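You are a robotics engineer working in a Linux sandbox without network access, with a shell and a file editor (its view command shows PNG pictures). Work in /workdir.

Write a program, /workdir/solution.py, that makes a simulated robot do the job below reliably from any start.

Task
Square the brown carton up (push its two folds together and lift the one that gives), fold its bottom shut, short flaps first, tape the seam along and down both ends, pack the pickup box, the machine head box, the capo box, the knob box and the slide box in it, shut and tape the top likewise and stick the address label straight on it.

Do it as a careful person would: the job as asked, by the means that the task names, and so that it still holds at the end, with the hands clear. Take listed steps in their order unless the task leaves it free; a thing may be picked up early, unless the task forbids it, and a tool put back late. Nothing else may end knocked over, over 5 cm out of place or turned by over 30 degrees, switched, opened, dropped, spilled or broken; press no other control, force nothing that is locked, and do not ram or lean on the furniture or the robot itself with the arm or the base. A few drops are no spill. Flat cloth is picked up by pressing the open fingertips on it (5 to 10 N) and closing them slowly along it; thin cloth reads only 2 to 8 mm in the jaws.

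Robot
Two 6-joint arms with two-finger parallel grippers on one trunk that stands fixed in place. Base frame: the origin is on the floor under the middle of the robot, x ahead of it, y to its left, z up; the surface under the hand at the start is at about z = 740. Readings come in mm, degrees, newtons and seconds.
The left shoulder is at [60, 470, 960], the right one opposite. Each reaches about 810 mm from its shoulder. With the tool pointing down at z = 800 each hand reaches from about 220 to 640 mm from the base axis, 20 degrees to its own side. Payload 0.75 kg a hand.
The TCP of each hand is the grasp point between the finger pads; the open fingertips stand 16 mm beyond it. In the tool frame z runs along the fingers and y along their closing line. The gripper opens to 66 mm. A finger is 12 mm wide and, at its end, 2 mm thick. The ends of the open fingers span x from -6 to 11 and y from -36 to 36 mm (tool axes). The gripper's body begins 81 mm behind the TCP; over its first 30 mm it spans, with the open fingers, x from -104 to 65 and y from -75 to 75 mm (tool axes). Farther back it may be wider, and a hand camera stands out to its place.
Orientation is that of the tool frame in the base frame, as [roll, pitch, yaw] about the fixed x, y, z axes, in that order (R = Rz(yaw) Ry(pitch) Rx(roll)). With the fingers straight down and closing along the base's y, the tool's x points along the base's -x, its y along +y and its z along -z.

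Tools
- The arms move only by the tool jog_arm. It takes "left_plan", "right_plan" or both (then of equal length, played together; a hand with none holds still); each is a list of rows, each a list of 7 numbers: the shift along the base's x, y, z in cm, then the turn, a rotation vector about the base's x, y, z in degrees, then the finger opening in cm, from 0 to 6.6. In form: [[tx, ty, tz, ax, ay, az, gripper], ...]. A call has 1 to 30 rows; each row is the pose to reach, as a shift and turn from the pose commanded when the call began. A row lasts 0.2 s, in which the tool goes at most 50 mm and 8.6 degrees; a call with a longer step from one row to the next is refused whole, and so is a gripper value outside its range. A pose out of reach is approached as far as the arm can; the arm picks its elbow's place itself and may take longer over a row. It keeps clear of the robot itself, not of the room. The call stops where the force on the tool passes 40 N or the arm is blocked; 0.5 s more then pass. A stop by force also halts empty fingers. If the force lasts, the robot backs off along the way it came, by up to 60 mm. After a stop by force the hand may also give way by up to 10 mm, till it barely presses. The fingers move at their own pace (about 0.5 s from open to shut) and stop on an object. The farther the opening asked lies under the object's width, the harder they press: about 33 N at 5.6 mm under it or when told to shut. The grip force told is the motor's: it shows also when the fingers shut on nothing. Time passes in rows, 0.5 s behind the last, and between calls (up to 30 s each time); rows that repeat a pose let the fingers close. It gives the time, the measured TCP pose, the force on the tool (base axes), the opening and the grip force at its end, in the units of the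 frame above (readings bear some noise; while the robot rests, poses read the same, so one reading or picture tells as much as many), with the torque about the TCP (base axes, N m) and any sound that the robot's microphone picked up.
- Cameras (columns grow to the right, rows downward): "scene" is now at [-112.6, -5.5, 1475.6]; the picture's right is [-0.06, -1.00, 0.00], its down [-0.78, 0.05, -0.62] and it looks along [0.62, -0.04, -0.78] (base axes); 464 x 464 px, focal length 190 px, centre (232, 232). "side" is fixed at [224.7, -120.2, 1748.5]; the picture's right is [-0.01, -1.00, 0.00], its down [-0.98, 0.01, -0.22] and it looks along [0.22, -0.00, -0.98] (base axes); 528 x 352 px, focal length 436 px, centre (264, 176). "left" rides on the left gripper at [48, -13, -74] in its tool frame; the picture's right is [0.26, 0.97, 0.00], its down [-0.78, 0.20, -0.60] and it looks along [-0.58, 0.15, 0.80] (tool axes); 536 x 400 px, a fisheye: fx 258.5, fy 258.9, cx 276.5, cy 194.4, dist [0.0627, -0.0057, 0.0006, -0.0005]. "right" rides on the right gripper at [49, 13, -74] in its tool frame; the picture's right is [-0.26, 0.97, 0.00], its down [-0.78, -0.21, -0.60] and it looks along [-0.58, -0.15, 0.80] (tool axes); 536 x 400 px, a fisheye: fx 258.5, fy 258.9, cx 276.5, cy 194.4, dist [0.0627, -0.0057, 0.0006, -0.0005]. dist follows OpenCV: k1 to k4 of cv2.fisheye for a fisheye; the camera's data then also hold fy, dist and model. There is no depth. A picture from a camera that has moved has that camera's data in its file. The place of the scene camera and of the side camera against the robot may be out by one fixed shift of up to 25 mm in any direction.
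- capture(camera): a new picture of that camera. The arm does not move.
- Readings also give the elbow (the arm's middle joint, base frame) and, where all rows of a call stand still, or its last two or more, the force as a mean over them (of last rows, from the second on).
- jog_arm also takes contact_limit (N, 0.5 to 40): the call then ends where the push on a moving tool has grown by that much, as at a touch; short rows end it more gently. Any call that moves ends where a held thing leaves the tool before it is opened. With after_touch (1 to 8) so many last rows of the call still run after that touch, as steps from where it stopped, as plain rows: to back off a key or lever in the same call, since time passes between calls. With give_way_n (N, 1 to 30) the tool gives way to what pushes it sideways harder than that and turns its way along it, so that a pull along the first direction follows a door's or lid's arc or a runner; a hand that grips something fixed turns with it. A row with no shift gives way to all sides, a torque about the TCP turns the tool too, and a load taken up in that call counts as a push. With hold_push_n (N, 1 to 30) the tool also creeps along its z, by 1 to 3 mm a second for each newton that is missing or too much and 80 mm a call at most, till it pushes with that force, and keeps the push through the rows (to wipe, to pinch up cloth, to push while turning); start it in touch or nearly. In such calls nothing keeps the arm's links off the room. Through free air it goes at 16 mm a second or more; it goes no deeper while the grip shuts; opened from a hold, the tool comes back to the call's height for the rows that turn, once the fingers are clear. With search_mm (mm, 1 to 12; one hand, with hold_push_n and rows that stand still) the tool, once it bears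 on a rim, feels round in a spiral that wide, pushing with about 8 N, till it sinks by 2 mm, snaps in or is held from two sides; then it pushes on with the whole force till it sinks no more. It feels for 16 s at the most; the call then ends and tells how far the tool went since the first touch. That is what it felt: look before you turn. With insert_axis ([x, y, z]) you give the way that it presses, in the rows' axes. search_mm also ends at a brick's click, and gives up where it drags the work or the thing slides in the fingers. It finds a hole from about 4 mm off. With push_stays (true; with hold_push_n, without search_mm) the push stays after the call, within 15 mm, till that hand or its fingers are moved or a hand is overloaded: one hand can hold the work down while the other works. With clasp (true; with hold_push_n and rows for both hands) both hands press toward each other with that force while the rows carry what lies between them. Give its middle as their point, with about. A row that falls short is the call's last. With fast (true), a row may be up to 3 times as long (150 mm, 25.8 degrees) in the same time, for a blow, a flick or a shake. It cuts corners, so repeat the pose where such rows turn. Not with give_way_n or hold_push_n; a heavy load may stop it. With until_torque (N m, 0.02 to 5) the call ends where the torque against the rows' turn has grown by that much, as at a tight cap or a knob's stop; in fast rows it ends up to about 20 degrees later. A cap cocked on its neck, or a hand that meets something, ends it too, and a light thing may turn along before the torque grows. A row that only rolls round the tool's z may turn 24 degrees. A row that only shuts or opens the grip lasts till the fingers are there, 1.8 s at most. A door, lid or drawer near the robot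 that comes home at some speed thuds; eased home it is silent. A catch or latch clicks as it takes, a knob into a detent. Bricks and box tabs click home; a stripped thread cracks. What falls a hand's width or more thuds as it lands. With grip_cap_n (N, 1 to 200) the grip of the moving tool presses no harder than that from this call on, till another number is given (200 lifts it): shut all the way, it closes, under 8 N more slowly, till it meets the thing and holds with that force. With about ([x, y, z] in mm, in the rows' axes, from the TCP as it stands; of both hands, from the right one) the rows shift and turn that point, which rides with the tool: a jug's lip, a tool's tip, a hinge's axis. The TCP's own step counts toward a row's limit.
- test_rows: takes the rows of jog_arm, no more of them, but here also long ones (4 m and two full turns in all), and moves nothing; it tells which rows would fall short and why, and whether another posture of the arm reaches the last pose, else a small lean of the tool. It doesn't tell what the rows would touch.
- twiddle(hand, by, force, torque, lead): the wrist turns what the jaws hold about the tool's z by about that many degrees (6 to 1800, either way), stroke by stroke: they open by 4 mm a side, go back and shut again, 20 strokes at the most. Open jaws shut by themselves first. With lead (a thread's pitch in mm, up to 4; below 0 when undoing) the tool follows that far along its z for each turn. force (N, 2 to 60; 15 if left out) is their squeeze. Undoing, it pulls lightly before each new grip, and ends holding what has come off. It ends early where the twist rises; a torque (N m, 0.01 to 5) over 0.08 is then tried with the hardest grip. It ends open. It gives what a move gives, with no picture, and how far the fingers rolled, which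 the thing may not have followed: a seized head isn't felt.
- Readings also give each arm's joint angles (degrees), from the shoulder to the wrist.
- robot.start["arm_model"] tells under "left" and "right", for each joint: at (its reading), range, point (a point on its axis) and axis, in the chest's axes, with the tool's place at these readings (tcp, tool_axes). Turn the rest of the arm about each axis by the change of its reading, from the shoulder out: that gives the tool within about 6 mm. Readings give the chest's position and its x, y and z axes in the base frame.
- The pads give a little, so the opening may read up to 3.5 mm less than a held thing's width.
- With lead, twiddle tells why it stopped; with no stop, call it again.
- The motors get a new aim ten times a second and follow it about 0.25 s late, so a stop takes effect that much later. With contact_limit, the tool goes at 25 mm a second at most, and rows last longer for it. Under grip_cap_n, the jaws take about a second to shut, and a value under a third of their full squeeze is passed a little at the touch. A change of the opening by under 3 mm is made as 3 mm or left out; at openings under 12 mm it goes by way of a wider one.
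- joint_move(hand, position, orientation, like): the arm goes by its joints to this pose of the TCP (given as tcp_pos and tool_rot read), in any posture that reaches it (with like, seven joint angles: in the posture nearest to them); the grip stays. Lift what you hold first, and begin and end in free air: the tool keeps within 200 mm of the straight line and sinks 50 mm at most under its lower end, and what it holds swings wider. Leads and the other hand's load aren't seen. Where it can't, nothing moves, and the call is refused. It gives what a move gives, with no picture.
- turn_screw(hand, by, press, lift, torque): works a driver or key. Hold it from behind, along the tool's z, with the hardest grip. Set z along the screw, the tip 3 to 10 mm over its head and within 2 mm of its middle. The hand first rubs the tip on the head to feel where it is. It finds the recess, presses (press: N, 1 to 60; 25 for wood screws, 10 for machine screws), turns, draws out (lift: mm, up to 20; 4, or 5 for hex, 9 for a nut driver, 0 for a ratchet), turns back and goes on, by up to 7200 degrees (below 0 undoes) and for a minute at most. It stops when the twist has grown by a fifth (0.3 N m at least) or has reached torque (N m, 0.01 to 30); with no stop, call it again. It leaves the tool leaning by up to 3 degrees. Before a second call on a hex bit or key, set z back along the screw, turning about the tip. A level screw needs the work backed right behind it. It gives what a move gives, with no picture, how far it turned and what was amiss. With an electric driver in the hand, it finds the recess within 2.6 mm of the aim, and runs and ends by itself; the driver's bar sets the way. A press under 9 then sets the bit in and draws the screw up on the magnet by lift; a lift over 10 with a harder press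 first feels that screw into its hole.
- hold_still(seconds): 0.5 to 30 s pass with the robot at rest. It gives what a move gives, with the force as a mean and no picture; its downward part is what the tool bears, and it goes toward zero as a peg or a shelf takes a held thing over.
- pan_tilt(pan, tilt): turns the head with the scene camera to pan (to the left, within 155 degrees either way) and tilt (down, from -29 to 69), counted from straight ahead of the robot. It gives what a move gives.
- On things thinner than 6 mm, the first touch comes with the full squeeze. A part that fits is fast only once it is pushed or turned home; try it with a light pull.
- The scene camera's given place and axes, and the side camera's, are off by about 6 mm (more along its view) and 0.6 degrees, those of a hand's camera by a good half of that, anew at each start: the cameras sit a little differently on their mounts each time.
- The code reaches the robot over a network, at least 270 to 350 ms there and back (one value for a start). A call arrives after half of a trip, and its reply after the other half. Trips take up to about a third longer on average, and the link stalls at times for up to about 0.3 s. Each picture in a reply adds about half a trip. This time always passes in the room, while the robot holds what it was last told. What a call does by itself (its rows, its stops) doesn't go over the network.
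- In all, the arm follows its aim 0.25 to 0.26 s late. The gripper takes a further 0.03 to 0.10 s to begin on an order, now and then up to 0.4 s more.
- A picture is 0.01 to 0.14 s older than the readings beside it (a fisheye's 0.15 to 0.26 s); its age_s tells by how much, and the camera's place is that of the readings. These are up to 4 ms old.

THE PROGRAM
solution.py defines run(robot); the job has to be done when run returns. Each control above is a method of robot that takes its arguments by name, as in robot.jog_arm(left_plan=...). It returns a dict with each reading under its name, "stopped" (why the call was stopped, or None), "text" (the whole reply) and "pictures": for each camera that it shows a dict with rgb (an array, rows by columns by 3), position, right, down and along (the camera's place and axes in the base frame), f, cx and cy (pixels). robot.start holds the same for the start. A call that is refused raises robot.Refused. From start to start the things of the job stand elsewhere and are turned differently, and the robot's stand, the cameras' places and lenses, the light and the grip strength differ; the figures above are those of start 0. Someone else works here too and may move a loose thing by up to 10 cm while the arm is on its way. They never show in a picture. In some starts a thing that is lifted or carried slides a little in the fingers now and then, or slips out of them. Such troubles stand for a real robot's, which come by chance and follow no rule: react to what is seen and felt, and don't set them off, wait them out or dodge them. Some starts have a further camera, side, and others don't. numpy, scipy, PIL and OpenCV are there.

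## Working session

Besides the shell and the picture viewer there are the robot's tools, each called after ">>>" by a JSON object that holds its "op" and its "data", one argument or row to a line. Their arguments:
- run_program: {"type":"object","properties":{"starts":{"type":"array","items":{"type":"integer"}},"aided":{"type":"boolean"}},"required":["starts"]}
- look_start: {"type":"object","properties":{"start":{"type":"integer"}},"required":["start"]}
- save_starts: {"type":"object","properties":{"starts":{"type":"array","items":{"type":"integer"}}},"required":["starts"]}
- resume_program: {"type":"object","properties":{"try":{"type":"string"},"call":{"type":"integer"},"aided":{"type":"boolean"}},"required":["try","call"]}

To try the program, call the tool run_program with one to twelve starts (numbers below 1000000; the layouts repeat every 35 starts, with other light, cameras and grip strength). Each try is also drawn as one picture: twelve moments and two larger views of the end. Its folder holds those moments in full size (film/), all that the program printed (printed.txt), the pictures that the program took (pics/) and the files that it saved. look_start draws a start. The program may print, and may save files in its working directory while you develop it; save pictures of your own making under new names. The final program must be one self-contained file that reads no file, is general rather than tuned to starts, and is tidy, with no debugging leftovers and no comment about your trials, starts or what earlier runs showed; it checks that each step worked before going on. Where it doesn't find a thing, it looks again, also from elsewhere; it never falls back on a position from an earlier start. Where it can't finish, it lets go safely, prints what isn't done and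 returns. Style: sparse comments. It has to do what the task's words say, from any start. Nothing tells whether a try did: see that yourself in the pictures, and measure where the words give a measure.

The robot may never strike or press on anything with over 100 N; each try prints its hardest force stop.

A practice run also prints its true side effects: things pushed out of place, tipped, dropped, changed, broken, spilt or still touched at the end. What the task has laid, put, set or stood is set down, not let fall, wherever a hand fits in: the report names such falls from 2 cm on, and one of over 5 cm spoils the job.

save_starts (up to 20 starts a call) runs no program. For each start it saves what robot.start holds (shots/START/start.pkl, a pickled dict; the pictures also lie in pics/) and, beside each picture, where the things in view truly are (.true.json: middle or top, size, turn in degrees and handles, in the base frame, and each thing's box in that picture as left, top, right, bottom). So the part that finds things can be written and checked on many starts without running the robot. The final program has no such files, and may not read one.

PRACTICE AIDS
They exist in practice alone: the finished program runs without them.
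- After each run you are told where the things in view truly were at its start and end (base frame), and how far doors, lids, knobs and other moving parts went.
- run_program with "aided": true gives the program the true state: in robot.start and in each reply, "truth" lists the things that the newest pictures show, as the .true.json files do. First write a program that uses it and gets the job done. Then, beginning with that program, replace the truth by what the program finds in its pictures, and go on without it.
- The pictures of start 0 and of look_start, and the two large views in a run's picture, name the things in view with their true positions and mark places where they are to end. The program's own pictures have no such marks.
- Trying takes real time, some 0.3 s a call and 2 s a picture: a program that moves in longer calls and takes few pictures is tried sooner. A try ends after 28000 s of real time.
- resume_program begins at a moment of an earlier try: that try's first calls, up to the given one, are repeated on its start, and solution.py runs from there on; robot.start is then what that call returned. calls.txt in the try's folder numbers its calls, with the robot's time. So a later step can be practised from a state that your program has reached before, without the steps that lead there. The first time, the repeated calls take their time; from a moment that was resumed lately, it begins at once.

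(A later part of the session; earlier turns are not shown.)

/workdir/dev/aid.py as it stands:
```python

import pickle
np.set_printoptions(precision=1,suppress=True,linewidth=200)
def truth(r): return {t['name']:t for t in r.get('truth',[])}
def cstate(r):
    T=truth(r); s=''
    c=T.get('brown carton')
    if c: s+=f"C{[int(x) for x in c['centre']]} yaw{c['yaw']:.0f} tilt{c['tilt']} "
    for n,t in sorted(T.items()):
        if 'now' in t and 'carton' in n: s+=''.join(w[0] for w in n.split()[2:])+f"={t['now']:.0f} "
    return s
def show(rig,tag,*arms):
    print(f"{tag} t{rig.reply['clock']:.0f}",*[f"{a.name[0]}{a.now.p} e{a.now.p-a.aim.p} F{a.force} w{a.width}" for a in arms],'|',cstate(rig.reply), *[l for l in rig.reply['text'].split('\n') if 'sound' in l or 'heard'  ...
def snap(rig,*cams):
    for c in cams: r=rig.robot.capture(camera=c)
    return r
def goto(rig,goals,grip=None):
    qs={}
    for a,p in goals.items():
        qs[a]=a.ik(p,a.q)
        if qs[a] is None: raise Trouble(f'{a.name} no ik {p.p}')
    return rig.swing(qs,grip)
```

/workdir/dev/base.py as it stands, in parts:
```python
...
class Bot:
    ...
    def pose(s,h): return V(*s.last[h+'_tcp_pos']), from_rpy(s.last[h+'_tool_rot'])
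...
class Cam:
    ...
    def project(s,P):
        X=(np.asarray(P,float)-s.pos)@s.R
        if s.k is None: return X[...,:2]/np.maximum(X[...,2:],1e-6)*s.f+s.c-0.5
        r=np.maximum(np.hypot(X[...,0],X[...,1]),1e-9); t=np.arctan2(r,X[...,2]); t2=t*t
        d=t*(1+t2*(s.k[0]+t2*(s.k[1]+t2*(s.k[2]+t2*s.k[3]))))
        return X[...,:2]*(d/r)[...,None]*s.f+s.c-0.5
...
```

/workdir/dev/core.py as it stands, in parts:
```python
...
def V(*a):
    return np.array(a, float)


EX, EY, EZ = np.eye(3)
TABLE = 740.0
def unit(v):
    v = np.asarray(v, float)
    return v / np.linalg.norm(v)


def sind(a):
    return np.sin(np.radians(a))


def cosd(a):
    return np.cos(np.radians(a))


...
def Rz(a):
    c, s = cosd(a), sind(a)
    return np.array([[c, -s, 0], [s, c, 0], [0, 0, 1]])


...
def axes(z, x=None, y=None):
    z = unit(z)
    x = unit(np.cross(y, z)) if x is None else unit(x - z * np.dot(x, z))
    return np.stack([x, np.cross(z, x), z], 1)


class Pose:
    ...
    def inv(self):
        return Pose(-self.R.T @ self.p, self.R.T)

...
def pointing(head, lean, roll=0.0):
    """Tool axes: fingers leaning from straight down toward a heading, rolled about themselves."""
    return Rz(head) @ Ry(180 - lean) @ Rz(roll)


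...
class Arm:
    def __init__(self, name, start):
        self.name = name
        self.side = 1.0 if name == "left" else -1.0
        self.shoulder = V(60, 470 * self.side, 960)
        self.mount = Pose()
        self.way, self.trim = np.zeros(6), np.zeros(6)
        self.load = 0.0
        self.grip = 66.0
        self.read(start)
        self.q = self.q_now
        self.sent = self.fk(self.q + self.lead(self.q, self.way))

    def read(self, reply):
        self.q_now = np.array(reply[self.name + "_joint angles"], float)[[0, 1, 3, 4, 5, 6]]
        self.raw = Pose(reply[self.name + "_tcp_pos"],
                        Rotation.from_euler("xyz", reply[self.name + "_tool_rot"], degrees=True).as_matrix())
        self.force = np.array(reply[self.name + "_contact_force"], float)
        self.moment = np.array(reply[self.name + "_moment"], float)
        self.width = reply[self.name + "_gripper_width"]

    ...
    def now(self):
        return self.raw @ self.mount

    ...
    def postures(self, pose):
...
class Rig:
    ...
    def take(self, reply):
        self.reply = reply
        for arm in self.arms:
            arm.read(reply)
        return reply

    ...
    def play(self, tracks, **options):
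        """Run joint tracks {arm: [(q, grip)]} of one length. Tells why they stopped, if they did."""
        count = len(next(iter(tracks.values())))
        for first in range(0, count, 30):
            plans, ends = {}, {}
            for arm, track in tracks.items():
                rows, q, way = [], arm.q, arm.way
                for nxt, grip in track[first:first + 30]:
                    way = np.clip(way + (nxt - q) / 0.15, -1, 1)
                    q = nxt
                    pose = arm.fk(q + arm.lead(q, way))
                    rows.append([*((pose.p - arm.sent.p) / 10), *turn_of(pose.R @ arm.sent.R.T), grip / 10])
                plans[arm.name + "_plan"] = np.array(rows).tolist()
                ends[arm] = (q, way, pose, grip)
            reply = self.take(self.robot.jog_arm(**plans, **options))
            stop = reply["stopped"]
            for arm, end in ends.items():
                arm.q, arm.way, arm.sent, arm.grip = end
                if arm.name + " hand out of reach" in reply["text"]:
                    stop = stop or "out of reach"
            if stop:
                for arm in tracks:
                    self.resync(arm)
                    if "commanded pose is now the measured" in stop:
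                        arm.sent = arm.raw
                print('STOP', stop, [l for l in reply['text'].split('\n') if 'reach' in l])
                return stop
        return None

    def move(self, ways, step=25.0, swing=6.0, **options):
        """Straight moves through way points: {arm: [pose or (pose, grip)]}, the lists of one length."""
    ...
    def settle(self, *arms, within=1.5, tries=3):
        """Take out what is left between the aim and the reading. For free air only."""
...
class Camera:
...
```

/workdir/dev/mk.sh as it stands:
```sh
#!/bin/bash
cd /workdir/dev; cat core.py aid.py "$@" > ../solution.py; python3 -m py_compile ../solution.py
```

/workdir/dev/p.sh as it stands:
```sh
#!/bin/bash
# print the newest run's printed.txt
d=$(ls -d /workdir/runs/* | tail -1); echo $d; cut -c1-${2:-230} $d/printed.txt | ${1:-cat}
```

>>> {"op": "run_program", "data": {
  "starts": [20],
  "aided": true
}}

```text
start 20: the program crashed; ended at 43 s after 19 calls; force stops 0; side effects: pc carton left is still touched; pc carton right is still touched; picture: runs/008_start20/film.png
truly, at the start (base frame, mm): brown carton middle [449.0, -114.0, 742.0], turned -72.0 degrees; pickup box middle [465.0, 287.0, 759.0], turned 102.0 degrees; brown carton inside top [407.0, -128.0, 823.0], turned -72.0 degrees; machine head box middle [428.0, 164.0, 756.0], turned 68.0 degrees; capo box middle [327.0, 122.0, 753.0], turned 124.0 degrees; knob box middle [588.0, 58.0, 754.0], turned -26.0 degrees; slide box middle [621.0, -58.0, 756.0], turned -55.0 degrees; address label middle [580.0, 274.0, 815.0], turned -99.0 degrees; brown carton left bottom flap middle [353.0, -104.0, 748.0], turned to 0.0 degrees (shut 90.0, open 0.0); brown carton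 front bottom flap middle [362.0, -143.0, 742.0], turned to 0.0 degrees (shut 90.0, open 0.0); brown carton left wall middle [436.0, -76.0, 748.0], turned to 2.0 degrees (shut 90.0, open 0.0); brown carton back bottom flap middle [413.0, -295.0, 751.0], turned to 0.0 degrees (shut 90.0, open 0.0); brown carton back wall middle [499.0, -266.0, 751.0], turned to 178.0 degrees (shut 90.0, open 0.0); brown carton left top flap middle [519.0, -49.0, 748.0], turned to 0.0 degrees (shut 90.0, open 0.0); brown carton front top flap middle [536.0, -86.0, 742.0], turned to 0.0 degrees (shut 90.0, open 0.0); brown carton back top flap middle [586.0, -237.0, 751.0], turned to 0.0 degrees (shut 90.0, open 0.0)
truly, at the end (base frame, mm): brown carton middle [452.0, -104.0, 782.0], turned -73.0 degrees; pickup box middle [465.0, 287.0, 759.0], turned 102.0 degrees; brown carton inside top [401.0, -91.0, 859.0], turned -73.0 degrees; machine head box middle [428.0, 164.0, 756.0], turned 68.0 degrees; capo box middle [327.0, 122.0, 753.0], turned 124.0 degrees; knob box middle [588.0, 58.0, 754.0], turned -26.0 degrees; slide box middle [621.0, -58.0, 756.0], turned -55.0 degrees; address label middle [580.0, 274.0, 815.0], turned -99.0 degrees; brown carton left wall middle [440.0, -66.0, 775.0], turned to 2.0 degrees (shut 90.0, open 0.0); brown carton right wall middle [506.0, -284.0, 853.0], turned to 2.0 degrees (shut 90.0, open 0.0); brown carton left bottom flap middle [357.0, -91.0, 775.0], turned to 0.0 degrees (shut 90.0, open 0.0); brown carton right bottom flap middle [422.0, -309.0, 853.0], turned to 0.0 degrees (shut 90.0, open 0.0); brown carton left top flap middle [524.0, -41.0, 775.0], turned to 0.0 degrees (shut 90.0, open 0.0); brown carton right top flap middle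 [589.0, -258.0, 853.0], turned to 0.0 degrees (shut 90.0, open 0.0); brown carton back wall middle [494.0, -245.0, 846.0], turned to 178.0 degrees (shut 90.0, open 0.0); brown carton front bottom flap middle [364.0, -131.0, 782.0], turned to 0.1 degrees (shut 90.0, open 0.0)
truly, parts that move: brown carton left bottom flap turns from 90 (shut) to 0 (open) degrees: 0 at the start, 0 to 0 on the way, 0 at the end; brown carton front bottom flap turns from 90 (shut) to 0 (open) degrees: 0 at the start, 0 to 0.1 on the way, 0.1 at the end; brown carton left wall turns from 90 (shut) to 0 (open) degrees: 2 at the start, 2 to 2.1 on the way, 2 at the end; brown carton back bottom flap turns from 90 (shut) to 0 (open) degrees: 0 at the start, 0 to 0 on the way, -0 at the end; brown carton back wall turns from 90 (shut) to 0 (open) degrees: 178 at the start, 178 to 178 on the way, 178 at the end; brown carton left top flap turns from 90 (shut) to 0 (open) degrees: 0 at the start, 0 to 0 on the way, 0 at the end; brown carton front top flap turns from 90 (shut) to 0 (open) degrees: 0 at the start, 0 to 0 on the way, 0 at the end; brown carton back top flap turns from 90 (shut) to 0 (open) degrees: 0 at the start, 0 to 0 on the way, 0 at the end
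bw=178 fbf=0 ftf=0 lbf=0 ltf=0 lw=2 
STOP stopped in row 13 (right hand): the arm was blocked (hand on something outside); the commanded pose is now the measured one []
back80 t23 r[ 535.5 -371.5  904.4] e[ 0.1 -0.2  0.2] F[ 0.2 -0.6 -0.3] w66.0 | C[452, -107, 785] yaw-73 tilt21 bbf=-0 btf=-0 bw=178 fbf=0 ftf=0 lbf=0 ltf=0 lw=2 
STOP stopped in row 11 (right hand): the arm was blocked (hand on something outside); the commanded pose is now the measured one []
back70 t26 r[ 533.7 -373.7  896.6] e[ 0.6 -0.3  0.5] F[ 4.6 -3.4  0.7] w65.9 | C[451, -108, 783] yaw-73 tilt20 bbf=-0 btf=-0 bw=178 fbf=0 ftf=0 lbf=0 ltf=0 lw=2 
back60 t29 r[ 533.4 -372.4  890.9] e[ 19.9 -59.8  22.7] F[  4.1 -30.    9.4] w65.8 | C[451, -107, 782] yaw-73 tilt19 bbf=-0 btf=-0 bw=178 fbf=0 ftf=0 lbf=0 ltf=0 lw=2 
back50 t30 r[ 534.7 -375.4  876.2] e[ 15.2 -44.5  21.5] F[  3.8 -25.9   7.9] w65.9 | C[451, -108, 777] yaw-73 tilt17 bbf=-0 btf=-0 bw=178 fbf=0 ftf=0 lbf=0 ltf=0 lw=2 
back40 t32 r[ 537.6 -379.1  859. ] e[ 13.  -32.3  20.9] F[  4.  -20.3   6.8] w65.9 | C[452, -109, 772] yaw-73 tilt15 bbf=-0 btf=-0 bw=178 fbf=0 lbf=0 ltf=0 lw=2 
back30 t33 r[ 539.1 -384.1  836.9] e[ 10.3 -24.5  18.1] F[  2.9 -13.6   3.7] w65.8 | C[452, -110, 766] yaw-73 tilt12 bbf=-0 btf=-0 bw=178 fbf=0 lbf=0 ltf=0 lw=2 
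wait t39 | C[453, -110, 766] yaw-73 tilt12 bbf=-0 btf=0 bw=178 fbf=0 lbf=0 ltf=0 lw=2 
STOP stopped in row 12 (right hand): the arm was blocked (hand on something outside); the commanded pose is now the measured one []
90 t42 l[413.6  15.7 761.3] e[4.3 7.7 2. ] F[-2.1  3.6  4.7] w65.9 r[ 534.7 -370.6  894.5] e[0.3 0.6 0.2] F[ 0.1 -0.1  0. ] w66.0 | C[452, -104, 782] yaw-73 tilt20 bbf=-0 btf=0 bw=178 fbf=0 ftf=0 lbf=0 ltf=0 lw=2 
Traceback (most recent call last):
  File "solution.py", line 379, in run
    rig.move({L:[L.aim+(-30*u+20*EZ),tip(A-80*u-170*v+EZ*110,pointing(yaw+45,30)),tip(pf-80*v+EZ*80,RF),tip(pf+EZ*20,RF),tip(pf+EZ*5,RF)]}); show(rig,'hold flap',L,R)
    ~~~~~~~~^^^^^^^^^^^^^^^^^^^^^^^^^^^^^^^^^^^^^^^^^^^^^^^^^^^^^^^^^^^^^^^^^^^^^^^^^^^^^^^^^^^^^^^^^^^^^^^^^^^^^^^^^^^^^^^^^^^^^^^^^^^^^^^
  File "solution.py", line 264, in move
    raise Trouble(f"the {arm.name} arm can't reach {np.round(poses[arm][-1].p)}")
<run_path>.Trouble: the left arm can't reach [327. -91. 758.]
```

```bash
cd /workdir; cat >> dev/aid.py <<'E'
CAMT={'left':Pose(V(48,-13,-74),axes(V(-0.58,0.15,0.80),x=V(0.26,0.97,0))),'right':Pose(V(49,13,-74),axes(V(-0.58,-0.15,0.80),x=V(-0.26,0.97,0)))}
def look(h,target,along,dist,up):
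    return Pose(target-unit(along)*dist,axes(along,y=np.asarray(up,float)))@CAMT[h].inv()
E
cat > dev/e7.py <<'E'
def run(robot):
    rig=Rig(robot); L,R=rig.arms
    pl=look('left',V(330,-60,1030),V(0.15,-1,0),270,EZ)
    print(pl.p,L.postures(pl))
    goto(rig,{R:Pose(V(330,-200,980),pointing(0,0))})
    goto(rig,{L:pl})
    log=[]
    for hd,g in ((8,66),(98,66),(98,0),(53,0),(-37,30)):
        goto(rig,{R:Pose(V(330,-60,990),pointing(hd,0))},g); rig.settle(R)
        r=snap(rig,'left'); log.append((R.now.p,R.now.R,L.now.p,L.now.R,{k:v for k,v in r['pictures']['left'].items()}))
    r=snap(rig,'right')
    pickle.dump(log,open('log.pkl','wb'))
E
dev/mk.sh e7.py; cd dev; cat core.py aid.py > base.py; python3 -c "
from base import *
s=pickle.load(open('../shots/20/start.pkl','rb')); L=Arm('left',s)
pl=look('left',V(330,-60,1030),V(0.15,-1,0),270,EZ);print(pl.p,L.postures(pl))"
```

```text
[ 303.7  119.  1025.5] [array([ 41.4,  -8. , 121.6,  59.4,  36.5, -95.2]), array([  41.4,   -8. ,  121.6, -120.6,  -36.5,   84.8])]
```

>>> {"op": "run_program", "data": {
  "starts": [14]
}}

```text
start 14: the program ran to its end; ended at 41 s after 28 calls; force stops 0; side effects: none; picture: runs/009_start14/film.png
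truly, at the start (base frame, mm): brown carton middle [454.0, -138.0, 742.0], turned -90.0 degrees; pickup box middle [292.0, 195.0, 759.0], turned -88.0 degrees; brown carton inside top [410.0, -138.0, 823.0], turned -90.0 degrees; machine head box middle [388.0, 191.0, 756.0], turned -101.0 degrees; capo box middle [311.0, 38.0, 753.0], turned -94.0 degrees; knob box middle [451.0, 69.0, 754.0], turned -12.0 degrees; slide box middle [616.0, 55.0, 756.0], turned 135.0 degrees; address label middle [557.0, 184.0, 815.0], turned -100.0 degrees; brown carton left bottom flap middle [367.0, -98.0, 748.0], turned to 0.0 degrees (shut 90.0, open 0.0); brown carton front bottom flap middle [363.0, -138.0, 742.0], turned to 0.0 degrees (shut 90.0, open 0.0); brown carton left wall middle [454.0, -98.0, 748.0], turned to 2.0 degrees (shut 90.0, open 0.0); brown carton back bottom flap middle [363.0, -298.0, 751.0], turned to 0.0 degrees (shut 90.0, open 0.0); brown carton back wall middle [454.0, -298.0, 751.0], turned to 178.0 degrees (shut 90.0, open 0.0); label feeder middle [583.0, 179.0, 777.0], turned -100.0 degrees; brown carton left top flap middle [542.0, -98.0, 748.0], turned to 0.0 degrees (shut 90.0, open 0.0); brown carton front top flap middle [546.0, -138.0, 742.0], turned to 0.0 degrees (shut 90.0, open 0.0)
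truly, at the end (base frame, mm): brown carton middle [454.0, -138.0, 742.0], turned -90.0 degrees; pickup box middle [292.0, 195.0, 759.0], turned -88.0 degrees; brown carton inside top [410.0, -138.0, 823.0], turned -90.0 degrees; machine head box middle [388.0, 191.0, 756.0], turned -101.0 degrees; capo box middle [311.0, 38.0, 753.0], turned -94.0 degrees; knob box middle [451.0, 69.0, 754.0], turned -12.0 degrees; slide box middle [616.0, 55.0, 756.0], turned 135.0 degrees; address label middle [557.0, 184.0, 815.0], turned -100.0 degrees; brown carton left bottom flap middle [367.0, -98.0, 748.0], turned to 0.0 degrees (shut 90.0, open 0.0); brown carton front bottom flap middle [363.0, -138.0, 742.0], turned to 0.0 degrees (shut 90.0, open 0.0); brown carton left wall middle [454.0, -98.0, 748.0], turned to 2.0 degrees (shut 90.0, open 0.0); brown carton left top flap middle [542.0, -98.0, 748.0], turned to 0.0 degrees (shut 90.0, open 0.0); brown carton front top flap middle [546.0, -138.0, 742.0], turned to 0.0 degrees (shut 90.0, open 0.0); brown carton back bottom flap middle [363.0, -298.0, 751.0], turned to 0.0 degrees (shut 90.0, open 0.0); brown carton back wall middle [454.0, -298.0, 751.0], turned to 178.0 degrees (shut 90.0, open 0.0); label feeder middle [583.0, 179.0, 777.0], turned -100.0 degrees
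truly, parts that move: brown carton left bottom flap turns from 90 (shut) to 0 (open) degrees: 0 at the start, 0 to 0 on the way, 0 at the end; brown carton front bottom flap turns from 90 (shut) to 0 (open) degrees: 0 at the start, 0 to 0 on the way, 0 at the end; brown carton left wall turns from 90 (shut) to 0 (open) degrees: 2 at the start, 2 to 2 on the way, 2 at the end; brown carton back bottom flap turns from 90 (shut) to 0 (open) degrees: 0 at the start, 0 to 0 on the way, 0 at the end; brown carton back wall turns from 90 (shut) to 0 (open) degrees: 178 at the start, 178 to 178 on the way, 178 at the end; brown carton left top flap turns from 90 (shut) to 0 (open) degrees: 0 at the start, 0 to 0 on the way, 0 at the end; brown carton front top flap turns from 90 (shut) to 0 (open) degrees: 0 at the start, 0 to 0 on the way, 0 at the end; brown carton back top flap turns from 90 (shut) to 0 (open) degrees: 0 at the start, 0 to 0 on the way, 0 at the end
[ 303.7  119.  1025.5] [array([ 41.4,  -8. , 121.6,  59.4,  36.5, -95.2]), array([  41.4,   -8. ,  121.6, -120.6,  -36.5,   84.8])]
```

```bash
cd /workdir/dev; python3 - <<'E'
from base import *
log=pickle.load(open('../runs/009_start14/log.pkl','rb'))
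ims=[]
for k,ax in ((0,0),(1,1),(2,1)):
    p,R,_,_,pic=log[k]; cam=Camera(pic); T=Pose(p,R)
    s=2.0; a,z=np.meshgrid(np.arange(-130,130,1/s),np.arange(-260,50,1/s))
    P=np.zeros(a.shape+(3,)); P[...,ax]=a; P[...,2]=z
    uv=cam.project(T@P).astype(np.float32)
    im=cv2.remap(pic['rgb'],uv[...,0],uv[...,1],cv2.INTER_CUBIC); im=(255*(im/255.)**0.55).astype(np.uint8)
    for x in range(-120,130,20): cv2.line(im,(int((x+130)*s),0),(int((x+130)*s),im.shape[0]),(255,0,0) if x==0 else (0,120,255),1); cv2.putText(im,str(x),(int((x+130)*s)+1,610),0,0.35,(255,0,0))
    for x in range(-240,50,20): cv2.line(im,(0,int((x+260)*s)),(im.shape[1],int((x+260)*s)),(255,0,0) if x==0 else (0,120,255),1); cv2.putText(im,str(x),(0,int((x+260)*s)-1),0,0.35,(255,0,0))
    ims.append(im); print(T.inv()@cam.pose.p)
cv2.imwrite('../v/a.png',np.hstack(ims)[...,::-1])
E
```

```text
[  1.6 273.  -37.7]
[-273.2    6.5  -41.5]
[-272.7    2.5  -40.1]
```

View /workdir/v/a.png

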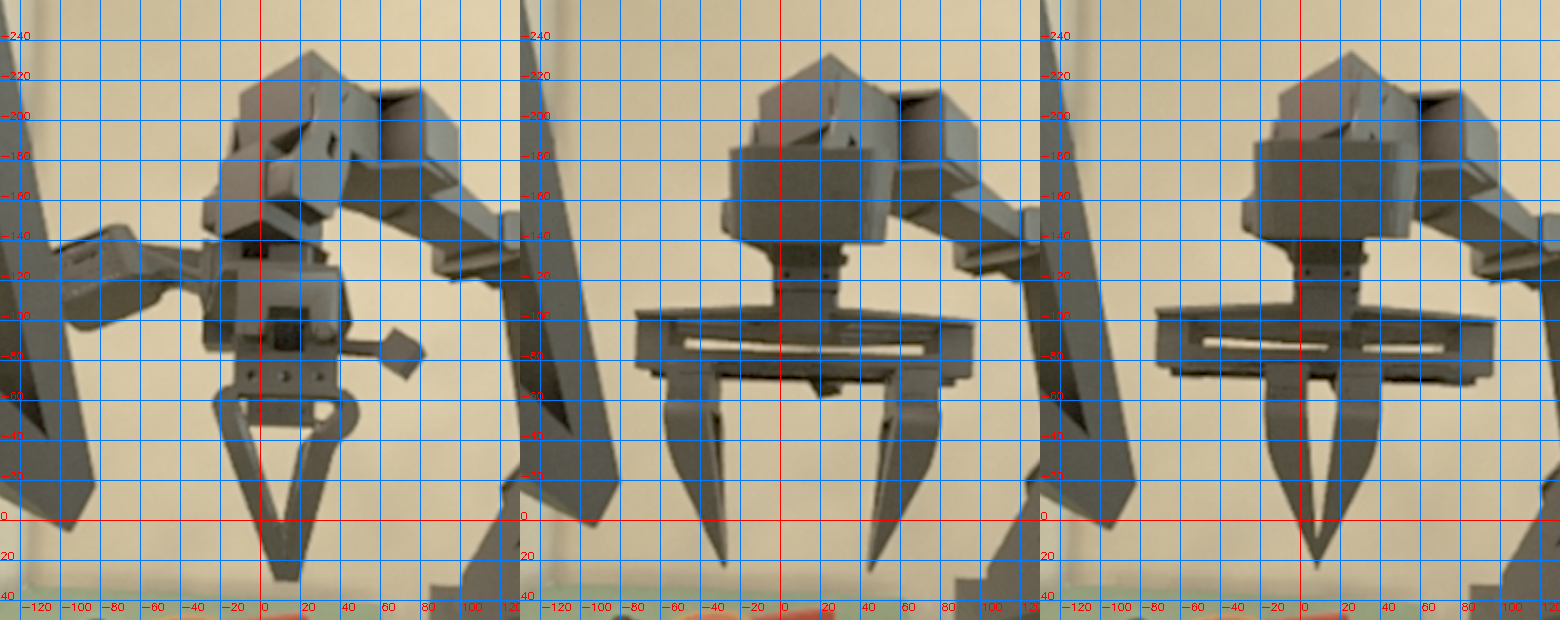

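```bash
cd /workdir; sed -i "s/={t\['now'\]:.0f} /={t['now']:g} /" dev/aid.py; cat > dev/e6.py <<'E'
def run(robot):
    rig=Rig(robot); L,R=rig.arms
    c=truth(robot.start)['brown carton']; yaw=c['yaw']; u=Rz(yaw)@EX; v=Rz(yaw)@EY; c0=V(*c['centre']); c0[2]=TABLE
    A,B,C=c0-120*u,c0+120*u,c0+280*u
    def tip(p,Rm): return Pose(p-Rm[:,2]*16,Rm)
    RL=pointing(yaw,35,90); RR=pointing(yaw+180,10)
    goto(rig,{L:tip(A-20*u+EZ*120,RL),R:tip(C+25*u+EZ*120,RR)})
    rig.move({L:(tip(A-20*u+EZ*20,RL),0),R:tip(C+25*u+EZ*20,RR)}); show(rig,'low',L,R)
    rig.settle(L,R)
    rig.move({L:tip(A-20*u+EZ*0,RL),R:tip(C+25*u+EZ*3,RR)}); show(rig,'down',L,R)
    rig.move({L:tip(A+3*u+EZ*0,RL),R:tip(C-8*u+EZ*3,RR)},step=5); show(rig,'push',L,R)
    def arc(th,out=-15): return B+160*(cosd(th)*u+sind(th)*EZ)+out*u
    for th in range(4,37,4): rig.move({R:tip(arc(th),RR)},step=8); show(rig,f'th{th}',R)
    RR2=pointing(yaw+180,45)
    def wall(th,out=0): return B+135*(cosd(th)*u+sind(th)*EZ)+out*u
    rig.move({R:[tip(wall(th,10),RR2) for th in range(50,91,10)]},step=8); show(rig,'90',L,R)
    snap(rig,'side')
    for th in (75,60,45,30): rig.move({R:tip(wall(th,20),RR2)},step=8); show(rig,f'back{th}',R)
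    rig.take(robot.hold_still(seconds=5)); show(rig,'wait')
    snap(rig,'side')
E
dev/mk.sh e6.py
```

```text
(no output)
```

>>> {"op": "run_program", "data": {
  "starts": [20,55],
  "aided": true
}}

```text
start 20: the program ran to its end; ended at 43 s after 22 calls; force stops 0; side effects: pc carton is still touched; pc carton right is still touched; picture: runs/010_start20/film.png
truly, at the start (base frame, mm): brown carton middle [449.0, -114.0, 742.0], turned -72.0 degrees; pickup box middle [465.0, 287.0, 759.0], turned 102.0 degrees; brown carton inside top [407.0, -128.0, 823.0], turned -72.0 degrees; machine head box middle [428.0, 164.0, 756.0], turned 68.0 degrees; capo box middle [327.0, 122.0, 753.0], turned 124.0 degrees; knob box middle [588.0, 58.0, 754.0], turned -26.0 degrees; slide box middle [621.0, -58.0, 756.0], turned -55.0 degrees; address label middle [580.0, 274.0, 815.0], turned -99.0 degrees; brown carton left bottom flap middle [353.0, -104.0, 748.0], turned to 0.0 degrees (shut 90.0, open 0.0); brown carton front bottom flap middle [362.0, -143.0, 742.0], turned to 0.0 degrees (shut 90.0, open 0.0); brown carton left wall middle [436.0, -76.0, 748.0], turned to 2.0 degrees (shut 90.0, open 0.0); brown carton back bottom flap middle [413.0, -295.0, 751.0], turned to 0.0 degrees (shut 90.0, open 0.0); brown carton back wall middle [499.0, -266.0, 751.0], turned to 178.0 degrees (shut 90.0, open 0.0); brown carton left top flap middle [519.0, -49.0, 748.0], turned to 0.0 degrees (shut 90.0, open 0.0); brown carton front top flap middle [536.0, -86.0, 742.0], turned to 0.0 degrees (shut 90.0, open 0.0); brown carton back top flap middle [586.0, -237.0, 751.0], turned to 0.0 degrees (shut 90.0, open 0.0)
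truly, at the end (base frame, mm): brown carton middle [450.0, -109.0, 764.0], turned -73.0 degrees; pickup box middle [465.0, 287.0, 759.0], turned 102.0 degrees; brown carton inside top [403.0, -108.0, 844.0], turned -73.0 degrees; machine head box middle [428.0, 164.0, 756.0], turned 68.0 degrees; capo box middle [327.0, 122.0, 753.0], turned 124.0 degrees; knob box middle [588.0, 58.0, 754.0], turned -26.0 degrees; slide box middle [621.0, -58.0, 756.0], turned -55.0 degrees; address label middle [580.0, 274.0, 815.0], turned -99.0 degrees; brown carton left wall middle [438.0, -70.0, 763.0], turned to 2.1 degrees (shut 90.0, open 0.0); brown carton right wall middle [507.0, -297.0, 803.0], turned to 2.1 degrees (shut 90.0, open 0.0); brown carton left top flap middle [522.0, -45.0, 763.0], turned to 0.0 degrees (shut 90.0, open 0.0); brown carton left bottom flap middle [355.0, -96.0, 763.0], turned to 0.0 degrees (shut 90.0, open 0.0); brown carton right bottom flap middle [424.0, -322.0, 803.0], turned to -0.0 degrees (shut 90.0, open 0.0); brown carton right top flap middle [591.0, -272.0, 803.0], turned to -0.0 degrees (shut 90.0, open 0.0); brown carton back wall middle [495.0, -258.0, 802.0], turned to 177.9 degrees (shut 90.0, open 0.0); red tape gun middle [584.0, -495.0, 769.0], turned 7.0 degrees
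truly, parts that move: brown carton left bottom flap turns from 90 (shut) to 0 (open) degrees: 0 at the start, 0 to 0 on the way, 0 at the end; brown carton front bottom flap turns from 90 (shut) to 0 (open) degrees: 0 at the start, 0 to 0.1 on the way, 0 at the end; brown carton left wall turns from 90 (shut) to 0 (open) degrees: 2 at the start, 2 to 2.1 on the way, 2.1 at the end; brown carton back bottom flap turns from 90 (shut) to 0 (open) degrees: 0 at the start, 0 to 0 on the way, 0 at the end; brown carton back wall turns from 90 (shut) to 0 (open) degrees: 178 at the start, 177.9 to 178 on the way, 177.9 at the end; brown carton left top flap turns from 90 (shut) to 0 (open) degrees: 0 at the start, 0 to 0 on the way, 0 at the end; brown carton front top flap turns from 90 (shut) to 0 (open) degrees: 0 at the start, 0 to 0.1 on the way, 0 at the end; brown carton back top flap turns from 90 (shut) to 0 (open) degrees: 0 at the start, 0 to 0 on the way, 0 at the end
 yaw-72 tilt1 bbf=0 btf=0 bw=178 ftf=0 lbf=0 ltf=0 lw=2 
th8 t16 r[ 535.4 -388.   779.4] e[  4.1 -20.8   1.4] F[  7.8 -11.8  -2.8] w66.0 | C[450, -116, 748] yaw-72 tilt3 bbf=0 btf=0 bw=178 ftf=0 lbf=0 ltf=0 lw=2 
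th12 t17 r[ 534.2 -387.2  790.8] e[  3.5 -21.9   1.8] F[  4.2 -13.5  -1.7] w66.0 | C[450, -116, 751] yaw-72 tilt4 bbf=0 btf=0 bw=178 ftf=0 lbf=0 ltf=0 lw=2 
th16 t18 r[ 534.6 -386.   802. ] e[  4.8 -23.2   2.1] F[  2.7 -12.6  -1.1] w66.0 | C[450, -115, 754] yaw-72 tilt6 bbf=0 btf=0 bw=178 ftf=0.1 lbf=0 ltf=0 lw=2 
th20 t20 r[ 535.4 -383.8  813.5] e[  6.6 -24.3   3. ] F[  5.9 -12.7  -0.3] w66.0 | C[450, -115, 758] yaw-72 tilt8 bbf=0 btf=0 bw=178 ftf=0.1 lbf=0 ltf=0 lw=2 
th24 t21 r[ 535.  -381.5  825.5] e[  7.5 -26.    4.7] F[  2.7 -13.4  -0.4] w66.0 | C[450, -114, 761] yaw-72 tilt9 bbf=0 btf=0 bw=178 ftf=0.1 lbf=0 ltf=0 lw=2 
th28 t22 r[ 534.8 -378.8  836.2] e[  8.8 -27.9   5.3] F[  3.8 -15.5  -0.6] w66.0 | C[450, -114, 764] yaw-72 tilt11 bbf=0 bw=178 fbf=0.1 ftf=0.1 lbf=0 ltf=0 lw=2 
th32 t23 r[ 533.9 -376.2  847.3] e[  9.7 -30.7   6.8] F[  4.2 -17.2   0.4] w66.0 | C[450, -113, 768] yaw-72 tilt13 bbf=0 bw=178 fbf=0.1 ftf=0.1 lbf=0 ltf=0 lw=2 
th36 t24 r[ 533.5 -373.4  857. ] e[ 11.2 -33.8   7.2] F[  3.2 -18.3   1.6] w66.0 | C[450, -112, 771] yaw-72 tilt14 bbf=0 btf=0 bw=178 fbf=0.1 ftf=0.1 lbf=0 ltf=0 lw=2 
STOP stopped in row 12 (right hand): the arm was blocked; the commanded pose is now the measured one []
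90 t27 l[416.2  10.1 756.7] e[6.2 4.1 3.6] F[-1.2  1.5  2.8] w0.0 r[ 532.7 -379.4  878.9] e[0.1 0.  0.4] F[-1.2 -0.8 -0.9] w66.0 | C[448, -110, 778] yaw-73 tilt18 bbf=0 btf=0 bw=178 fbf=0.1 ftf=0 lbf=0 ltf=0 lw=2 
STOP stopped in row 12 (right hand): the arm was blocked; the commanded pose is now the measured one []
back75 t31 r[ 531.4 -372.   898.4] e[-0.2 -0.3 -0.4] F[ 2.8 -0.2 -0.3] w66.0 | C[448, -106, 784] yaw-73 tilt20 bbf=0 btf=0 bw=178 fbf=0 ftf=0 lbf=0 ltf=0 lw=2 
back60 t34 r[ 531.1 -371.6  884.4] e[ 14.5 -49.5  16.2] F[  1.9 -29.2   9.6] w66.0 | C[448, -106, 780] yaw-73 tilt18 bbf=0 btf=0 bw=178 fbf=0 ftf=0 lbf=0 ltf=0 lw=2 
back45 t35 r[ 534.4 -377.7  859.7] e[  9.1 -29.   12.9] F[ -0.6 -18.3   5.1] w66.0 | C[449, -107, 773] yaw-73 tilt15 bbf=0 btf=0 bw=178 fbf=0 ftf=0 lbf=0 ltf=0 lw=2 
back30 t37 r[ 536.8 -384.6  829.2] e[  4.9 -15.5  10.4] F[-1.1 -9.1  2.7] w65.9 | C[450, -109, 764] yaw-73 tilt11 bbf=0 bw=178 fbf=0 ftf=0 lbf=0 ltf=0 lw=2 
wait t43 | C[450, -109, 764] yaw-73 tilt11 bbf=0 bw=177.9 fbf=0 ftf=0 lbf=0 ltf=0 lw=2.1

start 55: the program ran to its end; ended at 50 s after 25 calls; force stops 0; side effects: pc carton is still touched; pc carton right is still touched; picture: runs/010_start55/film.png
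truly, at the start (base frame, mm): brown carton middle [449.0, -114.0, 742.0], turned -72.0 degrees; pickup box middle [465.0, 287.0, 759.0], turned 102.0 degrees; brown carton inside top [407.0, -128.0, 823.0], turned -72.0 degrees; machine head box middle [428.0, 164.0, 756.0], turned 68.0 degrees; capo box middle [327.0, 122.0, 753.0], turned 124.0 degrees; knob box middle [588.0, 58.0, 754.0], turned -26.0 degrees; slide box middle [621.0, -58.0, 756.0], turned -55.0 degrees; address label middle [580.0, 274.0, 815.0], turned -99.0 degrees; brown carton left bottom flap middle [353.0, -104.0, 748.0], turned to 0.0 degrees (shut 90.0, open 0.0); brown carton front bottom flap middle [362.0, -143.0, 742.0], turned to 0.0 degrees (shut 90.0, open 0.0); brown carton left wall middle [436.0, -76.0, 748.0], turned to 2.0 degrees (shut 90.0, open 0.0); label feeder middle [606.0, 270.0, 777.0], turned -99.0 degrees; brown carton back bottom flap middle [413.0, -295.0, 751.0], turned to 0.0 degrees (shut 90.0, open 0.0); brown carton back wall middle [499.0, -266.0, 751.0], turned to 178.0 degrees (shut 90.0, open 0.0); brown carton left top flap middle [519.0, -49.0, 748.0], turned to 0.0 degrees (shut 90.0, open 0.0); brown carton front top flap middle [536.0, -86.0, 742.0], turned to 0.0 degrees (shut 90.0, open 0.0)
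truly, at the end (base frame, mm): brown carton middle [451.0, -108.0, 764.0], turned -73.0 degrees; pickup box middle [465.0, 287.0, 759.0], turned 102.0 degrees; brown carton inside top [404.0, -106.0, 845.0], turned -73.0 degrees; machine head box middle [428.0, 164.0, 756.0], turned 68.0 degrees; capo box middle [327.0, 122.0, 753.0], turned 124.0 degrees; knob box middle [588.0, 58.0, 754.0], turned -26.0 degrees; slide box middle [621.0, -58.0, 756.0], turned -55.0 degrees; address label middle [580.0, 274.0, 815.0], turned -99.0 degrees; brown carton left wall middle [439.0, -69.0, 763.0], turned to 2.1 degrees (shut 90.0, open 0.0); brown carton right wall middle [509.0, -295.0, 805.0], turned to 2.1 degrees (shut 90.0, open 0.0); brown carton left bottom flap middle [356.0, -95.0, 763.0], turned to 0.0 degrees (shut 90.0, open 0.0); brown carton left top flap middle [523.0, -43.0, 763.0], turned to 0.0 degrees (shut 90.0, open 0.0); brown carton right bottom flap middle [425.0, -321.0, 805.0], turned to -0.0 degrees (shut 90.0, open 0.0); brown carton right top flap middle [593.0, -269.0, 805.0], turned to -0.0 degrees (shut 90.0, open 0.0); brown carton back wall middle [497.0, -256.0, 804.0], turned to 177.9 degrees (shut 90.0, open 0.0); red tape gun middle [584.0, -495.0, 769.0], turned 7.0 degrees
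truly, parts that move: brown carton left bottom flap turns from 90 (shut) to 0 (open) degrees: 0 at the start, 0 to 0 on the way, 0 at the end; brown carton front bottom flap turns from 90 (shut) to 0 (open) degrees: 0 at the start, 0 to 0.1 on the way, 0 at the end; brown carton left wall turns from 90 (shut) to 0 (open) degrees: 2 at the start, 2 to 2.1 on the way, 2.1 at the end; brown carton back bottom flap turns from 90 (shut) to 0 (open) degrees: 0 at the start, 0 to 0 on the way, 0 at the end; brown carton back wall turns from 90 (shut) to 0 (open) degrees: 178 at the start, 177.9 to 178 on the way, 177.9 at the end; brown carton left top flap turns from 90 (shut) to 0 (open) degrees: 0 at the start, 0 to 0 on the way, 0 at the end; brown carton front top flap turns from 90 (shut) to 0 (open) degrees: 0 at the start, 0 to 0.1 on the way, 0.1 at the end; brown carton back top flap turns from 90 (shut) to 0 (open) degrees: 0 at the start, 0 to 0 on the way, 0 at the end
178 fbf=0 lbf=0 ltf=0 lw=2 
th8 t20 r[ 532.6 -389.1  777.2] e[  1.3 -21.9  -0.8] F[  3.6 -11.6  -1.9] w66.1 | C[449, -116, 747] yaw-73 tilt2 bbf=0 btf=0 bw=178 fbf=0 lbf=0 ltf=0 lw=2 
th12 t22 r[ 532.8 -388.1  788.2] e[  2.1 -22.8  -0.8] F[  2.8 -12.1  -0.9] w66.1 | C[449, -116, 750] yaw-73 tilt4 bbf=0 btf=0 bw=178 fbf=0 lbf=0 ltf=0 lw=2 
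th16 t23 r[ 533.6 -386.2  801.2] e[  3.8 -23.4   1.3] F[  7.2 -11.9  -0.7] w66.1 | C[450, -115, 754] yaw-72 tilt6 bbf=0 btf=0 bw=178 fbf=0 lbf=0 ltf=0 lw=2 
th20 t24 r[ 533.8 -384.3  812.3] e[  5.  -24.8   1.8] F[  2.9 -12.8  -1.3] w66.1 | C[450, -115, 757] yaw-72 tilt7 bbf=0 btf=0 bw=178 fbf=0.1 lbf=0 ltf=0 lw=2 
th24 t26 r[ 535.4 -381.2  825.6] e[  7.9 -25.7   4.8] F[  5.5 -14.    0. ] w66.1 | C[450, -114, 761] yaw-72 tilt9 bbf=0 bw=178 fbf=0.1 ftf=0.1 lbf=0 ltf=0 lw=2 
th28 t27 r[ 533.6 -379.4  835.4] e[  7.6 -28.5   4.5] F[  4.  -14.8  -0.5] w66.1 | C[450, -114, 764] yaw-72 tilt11 bbf=0 bw=178 fbf=0.1 ftf=0.1 lbf=0 ltf=0 lw=2 
th32 t28 r[ 533.2 -376.6  846.4] e[  9.  -31.1   5.9] F[  4.7 -16.1   0.8] w66.1 | C[450, -113, 768] yaw-72 tilt12 bbf=0 bw=178 fbf=0.1 ftf=0.1 lbf=0 ltf=0 lw=2 
th36 t30 r[ 531.9 -373.9  857. ] e[  9.6 -34.3   7.2] F[  3.7 -18.1   1.6] w66.1 | C[449, -112, 771] yaw-72 tilt14 bbf=0 btf=0 bw=178 fbf=0.1 ftf=0.1 lbf=0 ltf=0 lw=2 
STOP stopped in row 12 (right hand): the arm was blocked; the commanded pose is now the measured one []
90 t33 l[415.   10.4 756.6] e[5.  4.4 3.5] F[-2.1  4.8  8.2] w0.0 r[ 530.8 -379.3  879.3] e[-0.3  0.1 -0.5] F[-3.5 -1.4 -0.5] w66.1 | C[447, -110, 778] yaw-73 tilt18 bbf=0 btf=0 bw=178 fbf=0.1 ftf=0.1 lbf=0 ltf=0 lw=2 
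STOP stopped in row 12 (right hand): the arm was blocked; the commanded pose is now the measured one []
back75 t37 r[ 530.7 -372.4  893.6] e[-0.2  0.2 -0.4] F[ 2.  -1.   0.4] w66.1 | C[448, -106, 782] yaw-73 tilt20 bbf=0 btf=0 bw=178 fbf=0.1 ftf=0.1 lbf=0 ltf=0 lw=2 
back60 t40 r[ 531.5 -369.8  886.1] e[ 14.9 -47.7  17.9] F[  1.  -28.5   9. ] w66.1 | C[449, -104, 780] yaw-73 tilt19 bbf=0 btf=0 bw=178 fbf=0.1 ftf=0.1 lbf=0 ltf=0 lw=2.1 
back45 t41 r[ 535.  -375.7  862.5] e[  9.7 -27.   15.7] F[ -0.4 -16.4   6.5] w66.1 | C[450, -106, 773] yaw-73 tilt15 bbf=0 btf=0 bw=177.9 fbf=0 ftf=0.1 lbf=0 ltf=0 lw=2.1 
back30 t43 r[ 538.4 -382.8  831.9] e[  6.5 -13.7  13.1] F[-1.3 -7.6  1.8] w66.1 | C[451, -108, 764] yaw-73 tilt11 bbf=0 bw=177.9 fbf=0 ftf=0.1 lbf=0 ltf=0 lw=2.1 
wait t49 | C[451, -108, 764] yaw-73 tilt11 bbf=0 bw=177.9 fbf=0 ftf=0.1 lbf=0 ltf=0 lw=2.1
```

```bash
cd /workdir; tail -12 runs/007_start20/calls.txt; python3 - <<'E'
s=open('dev/aid.py').read()
s=s.replace("def show(rig,tag,*arms):\n    print(","def log(*a):\n    with open('log.txt','a') as f: print(*a,file=f)\ndef show(rig,tag,*arms):\n    log(")
open('dev/aid.py','w').write(s)
s=open('dev/core.py').read()
s=s.replace("                print('STOP', stop, [l for l in reply['text'].split('\\n') if 'reach' in l])\n","                log('STOP', stop, [l for l in reply['text'].split('\\n') if 'reach' in l])\n")
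s=s.replace("        self.grip = 66.0\n        self.read(start)\n","        self.read(start)\n        self.grip = 0.0 if start[name + '_grip_force'] > 5 else min(self.width, 66.0)\n")
open('dev/core.py','w').write(s)
E
sed -i 's/printed.txt/log.txt/g' dev/p.sh
cat > dev/e8.py <<'E'
def run(robot):
    rig=Rig(robot); L,R=rig.arms
    snap(rig,'side')
    rig.take(robot.hold_still(seconds=0.5)); show(rig,'start',L,R)
    c=truth(rig.reply)['brown carton']; yaw=c['yaw']; u=Rz(yaw)@EX; v=Rz(yaw)@EY; c0=V(*c['centre']); c0[2]=TABLE
    A,B,C=c0-120*u,c0+120*u,c0+280*u
    def tip(p,Rm): return Pose(p-Rm[:,2]*16,Rm)
    RR=pointing(yaw+180,35)
    def wall(th,out=0): return B+135*(cosd(th)*u+sind(th)*EZ)+out*u
    for th in (65,55,45,35,25,15): rig.move({R:tip(wall(th,25),RR)},step=5); show(rig,f'back{th}',R)
    rig.take(robot.hold_still(seconds=5)); show(rig,'wait')
    rig.take(robot.hold_still(seconds=20)); show(rig,'wait')
    snap(rig,'side')
E
dev/mk.sh e8.py
```

```text
24 29.9 s capture
25 30.3 s capture
26 32.4 s jog_arm
27 34.4 s jog_arm
28 36.4 s jog_arm
29 36.7 s capture
30 37.1 s capture
31 39.7 s jog_arm
32 43.5 s hold_still
33 47.3 s hold_still
34 47.5 s capture
35 48.0 s capture
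```

>>> {"op": "resume_program", "data": {
  "try": "runs/007_start20",
  "call": 31,
  "aided": true
}}

```text
start 20: the program ran to its end; ended at 80 s after 11 calls; force stops 1, the hardest at 40 N; side effects: none; picture: runs/011_start20/film.png
truly, at the start (base frame, mm): brown carton middle [449.0, -114.0, 742.0], turned -72.0 degrees; pickup box middle [465.0, 287.0, 759.0], turned 102.0 degrees; brown carton inside top [407.0, -128.0, 823.0], turned -72.0 degrees; machine head box middle [428.0, 164.0, 756.0], turned 68.0 degrees; capo box middle [327.0, 122.0, 753.0], turned 124.0 degrees; knob box middle [588.0, 58.0, 754.0], turned -26.0 degrees; slide box middle [621.0, -58.0, 756.0], turned -55.0 degrees; address label middle [580.0, 274.0, 815.0], turned -99.0 degrees; brown carton left bottom flap middle [353.0, -104.0, 748.0], turned to 0.0 degrees (shut 90.0, open 0.0); brown carton front bottom flap middle [362.0, -143.0, 742.0], turned to 0.0 degrees (shut 90.0, open 0.0); brown carton left wall middle [436.0, -76.0, 748.0], turned to 2.0 degrees (shut 90.0, open 0.0); brown carton back bottom flap middle [413.0, -295.0, 751.0], turned to 0.0 degrees (shut 90.0, open 0.0); brown carton back wall middle [499.0, -266.0, 751.0], turned to 178.0 degrees (shut 90.0, open 0.0); brown carton left top flap middle [519.0, -49.0, 748.0], turned to 0.0 degrees (shut 90.0, open 0.0); brown carton front top flap middle [536.0, -86.0, 742.0], turned to 0.0 degrees (shut 90.0, open 0.0); brown carton back top flap middle [586.0, -237.0, 751.0], turned to 0.0 degrees (shut 90.0, open 0.0)
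truly, at the end (base frame, mm): brown carton middle [447.0, -73.0, 742.0], turned -70.0 degrees; pickup box middle [465.0, 287.0, 759.0], turned 102.0 degrees; brown carton inside top [405.0, -88.0, 823.0], turned -70.0 degrees; machine head box middle [428.0, 164.0, 756.0], turned 68.0 degrees; capo box middle [327.0, 122.0, 753.0], turned 124.0 degrees; knob box middle [588.0, 58.0, 754.0], turned -26.0 degrees; slide box middle [621.0, -58.0, 756.0], turned -55.0 degrees; address label middle [580.0, 274.0, 815.0], turned -99.0 degrees; brown carton left wall middle [429.0, -22.0, 788.0], turned to 32.6 degrees (shut 90.0, open 0.0); brown carton left bottom flap middle [347.0, -52.0, 788.0], turned to 0.0 degrees (shut 90.0, open 0.0); brown carton left top flap middle [511.0, 7.0, 788.0], turned to 0.0 degrees (shut 90.0, open 0.0); red tape gun middle [589.0, -502.0, 769.0], turned 4.0 degrees; brown carton right wall middle [510.0, -250.0, 785.0], turned to 32.6 degrees (shut 90.0, open 0.0); brown carton front bottom flap middle [361.0, -103.0, 742.0], turned to 0.4 degrees (shut 90.0, open 0.0); brown carton front top flap middle [533.0, -42.0, 742.0], turned to 0.1 degrees (shut 90.0, open 0.0); brown carton right bottom flap middle [428.0, -280.0, 785.0], turned to -0.8 degrees (shut 90.0, open 0.0)
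truly, parts that move: brown carton left bottom flap turns from 90 (shut) to 0 (open) degrees: 0 at the start, 0 to 0 on the way, 0 at the end; brown carton front bottom flap turns from 90 (shut) to 0 (open) degrees: 0 at the start, 0 to 0.4 on the way, 0.4 at the end; brown carton left wall turns from 90 (shut) to 0 (open) degrees: 2 at the start, 2 to 88.6 on the way, 32.6 at the end; brown carton back bottom flap turns from 90 (shut) to 0 (open) degrees: 0 at the start, 0 to 0 on the way, 0 at the end; brown carton back wall turns from 90 (shut) to 0 (open) degrees: 178 at the start, 91.4 to 178 on the way, 147.4 at the end; brown carton left top flap turns from 90 (shut) to 0 (open) degrees: 0 at the start, 0 to 0 on the way, 0 at the end; brown carton front top flap turns from 90 (shut) to 0 (open) degrees: 0 at the start, 0 to 0.1 on the way, 0.1 at the end; brown carton back top flap turns from 90 (shut) to 0 (open) degrees: 0 at the start, 0 to 0 on the way, 0 at the end
```

```bash
cd /workdir; dev/p.sh
```

```text
/workdir/runs/011_start20
start t41 l[403.5  29.3 779.8] e[-0.3  0.7  0.1] F[ 2.3 -4.3 -2.6] w66.0 r[ 507.8 -289.3  908.7] e[ 0.5 -1.  -0.5] F[-1.9 -5.  12.2] w66.0 | C[459, -117, 742] yaw-71 tilt0 bbf=0 bw=106.1 lbf=0 ltf=0 lw=73.9 rbf=-0.8 rtf=-0 rw=73.9
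back65 t44 r[ 524.7 -317.4  852.9] e[ -3.1  -0.7 -22.6] F[-4.6 -0.3  1.1] w66.0 | C[447, -73, 742] yaw-70 tilt0 bw=140.8 fbf=0.4 lbf=0 ltf=0 lw=39.2 rbf=-0.8 rtf=-0 rw=39.2 
back55 t46 r[ 529.9 -334.7  841.1] e[ -4.5   1.3 -22.6] F[-5.4 -0.4  0.4] w66.0 | C[447, -73, 742] yaw-70 tilt0 bw=147.4 fbf=0.4 lbf=0 ltf=0 lw=32.6 rbf=-0.8 rtf=-0 rw=32.6 
back45 t48 r[ 535.7 -352.7  825.7] e[ -4.6   0.3 -22.9] F[-5.9  0.1  0.9] w66.0 | C[447, -73, 742] yaw-70 tilt0 fbf=0.4 ftf=0.1 lbf=0 ltf=0 lw=32.6 rbf=-0.8 rtf=-0 rw=32.6 
back35 t50 r[ 541.3 -366.9  807.7] e[ -3.9   0.4 -22.8] F[-5.5 -0.5  1.3] w66.0 | C[447, -73, 742] yaw-70 tilt0 fbf=0.4 ftf=0.1 lbf=0 ltf=0 lw=32.6 rbf=-0.8 rw=32.6 
back25 t52 r[ 545.6 -377.5  786.3] e[ -3.4   1.  -23.9] F[-6.7  0.3  1.9] w66.0 | C[447, -73, 742] yaw-70 tilt0 fbf=0.4 ftf=0.1 lbf=0 ltf=0 lw=32.6 rbf=-0.8 rw=32.6 
back15 t53 r[ 548.1 -385.2  765.3] e[ -3.5   0.9 -22.7] F[-7.5  0.6  3.8] w65.8 | C[447, -73, 742] yaw-70 tilt0 fbf=0.4 ftf=0.1 lbf=0 ltf=0 lw=32.6 rbf=-0.8 rw=32.6 
wait t59 | C[447, -73, 742] yaw-70 tilt0 fbf=0.4 ftf=0.1 lbf=0 ltf=0 lw=32.6 rbf=-0.8 rw=32.6 
wait t80 | C[447, -73, 742] yaw-70 tilt0 fbf=0.4 ftf=0.1 lbf=0 ltf=0 lw=32.6 rbf=-0.8 rw=32.6 
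```

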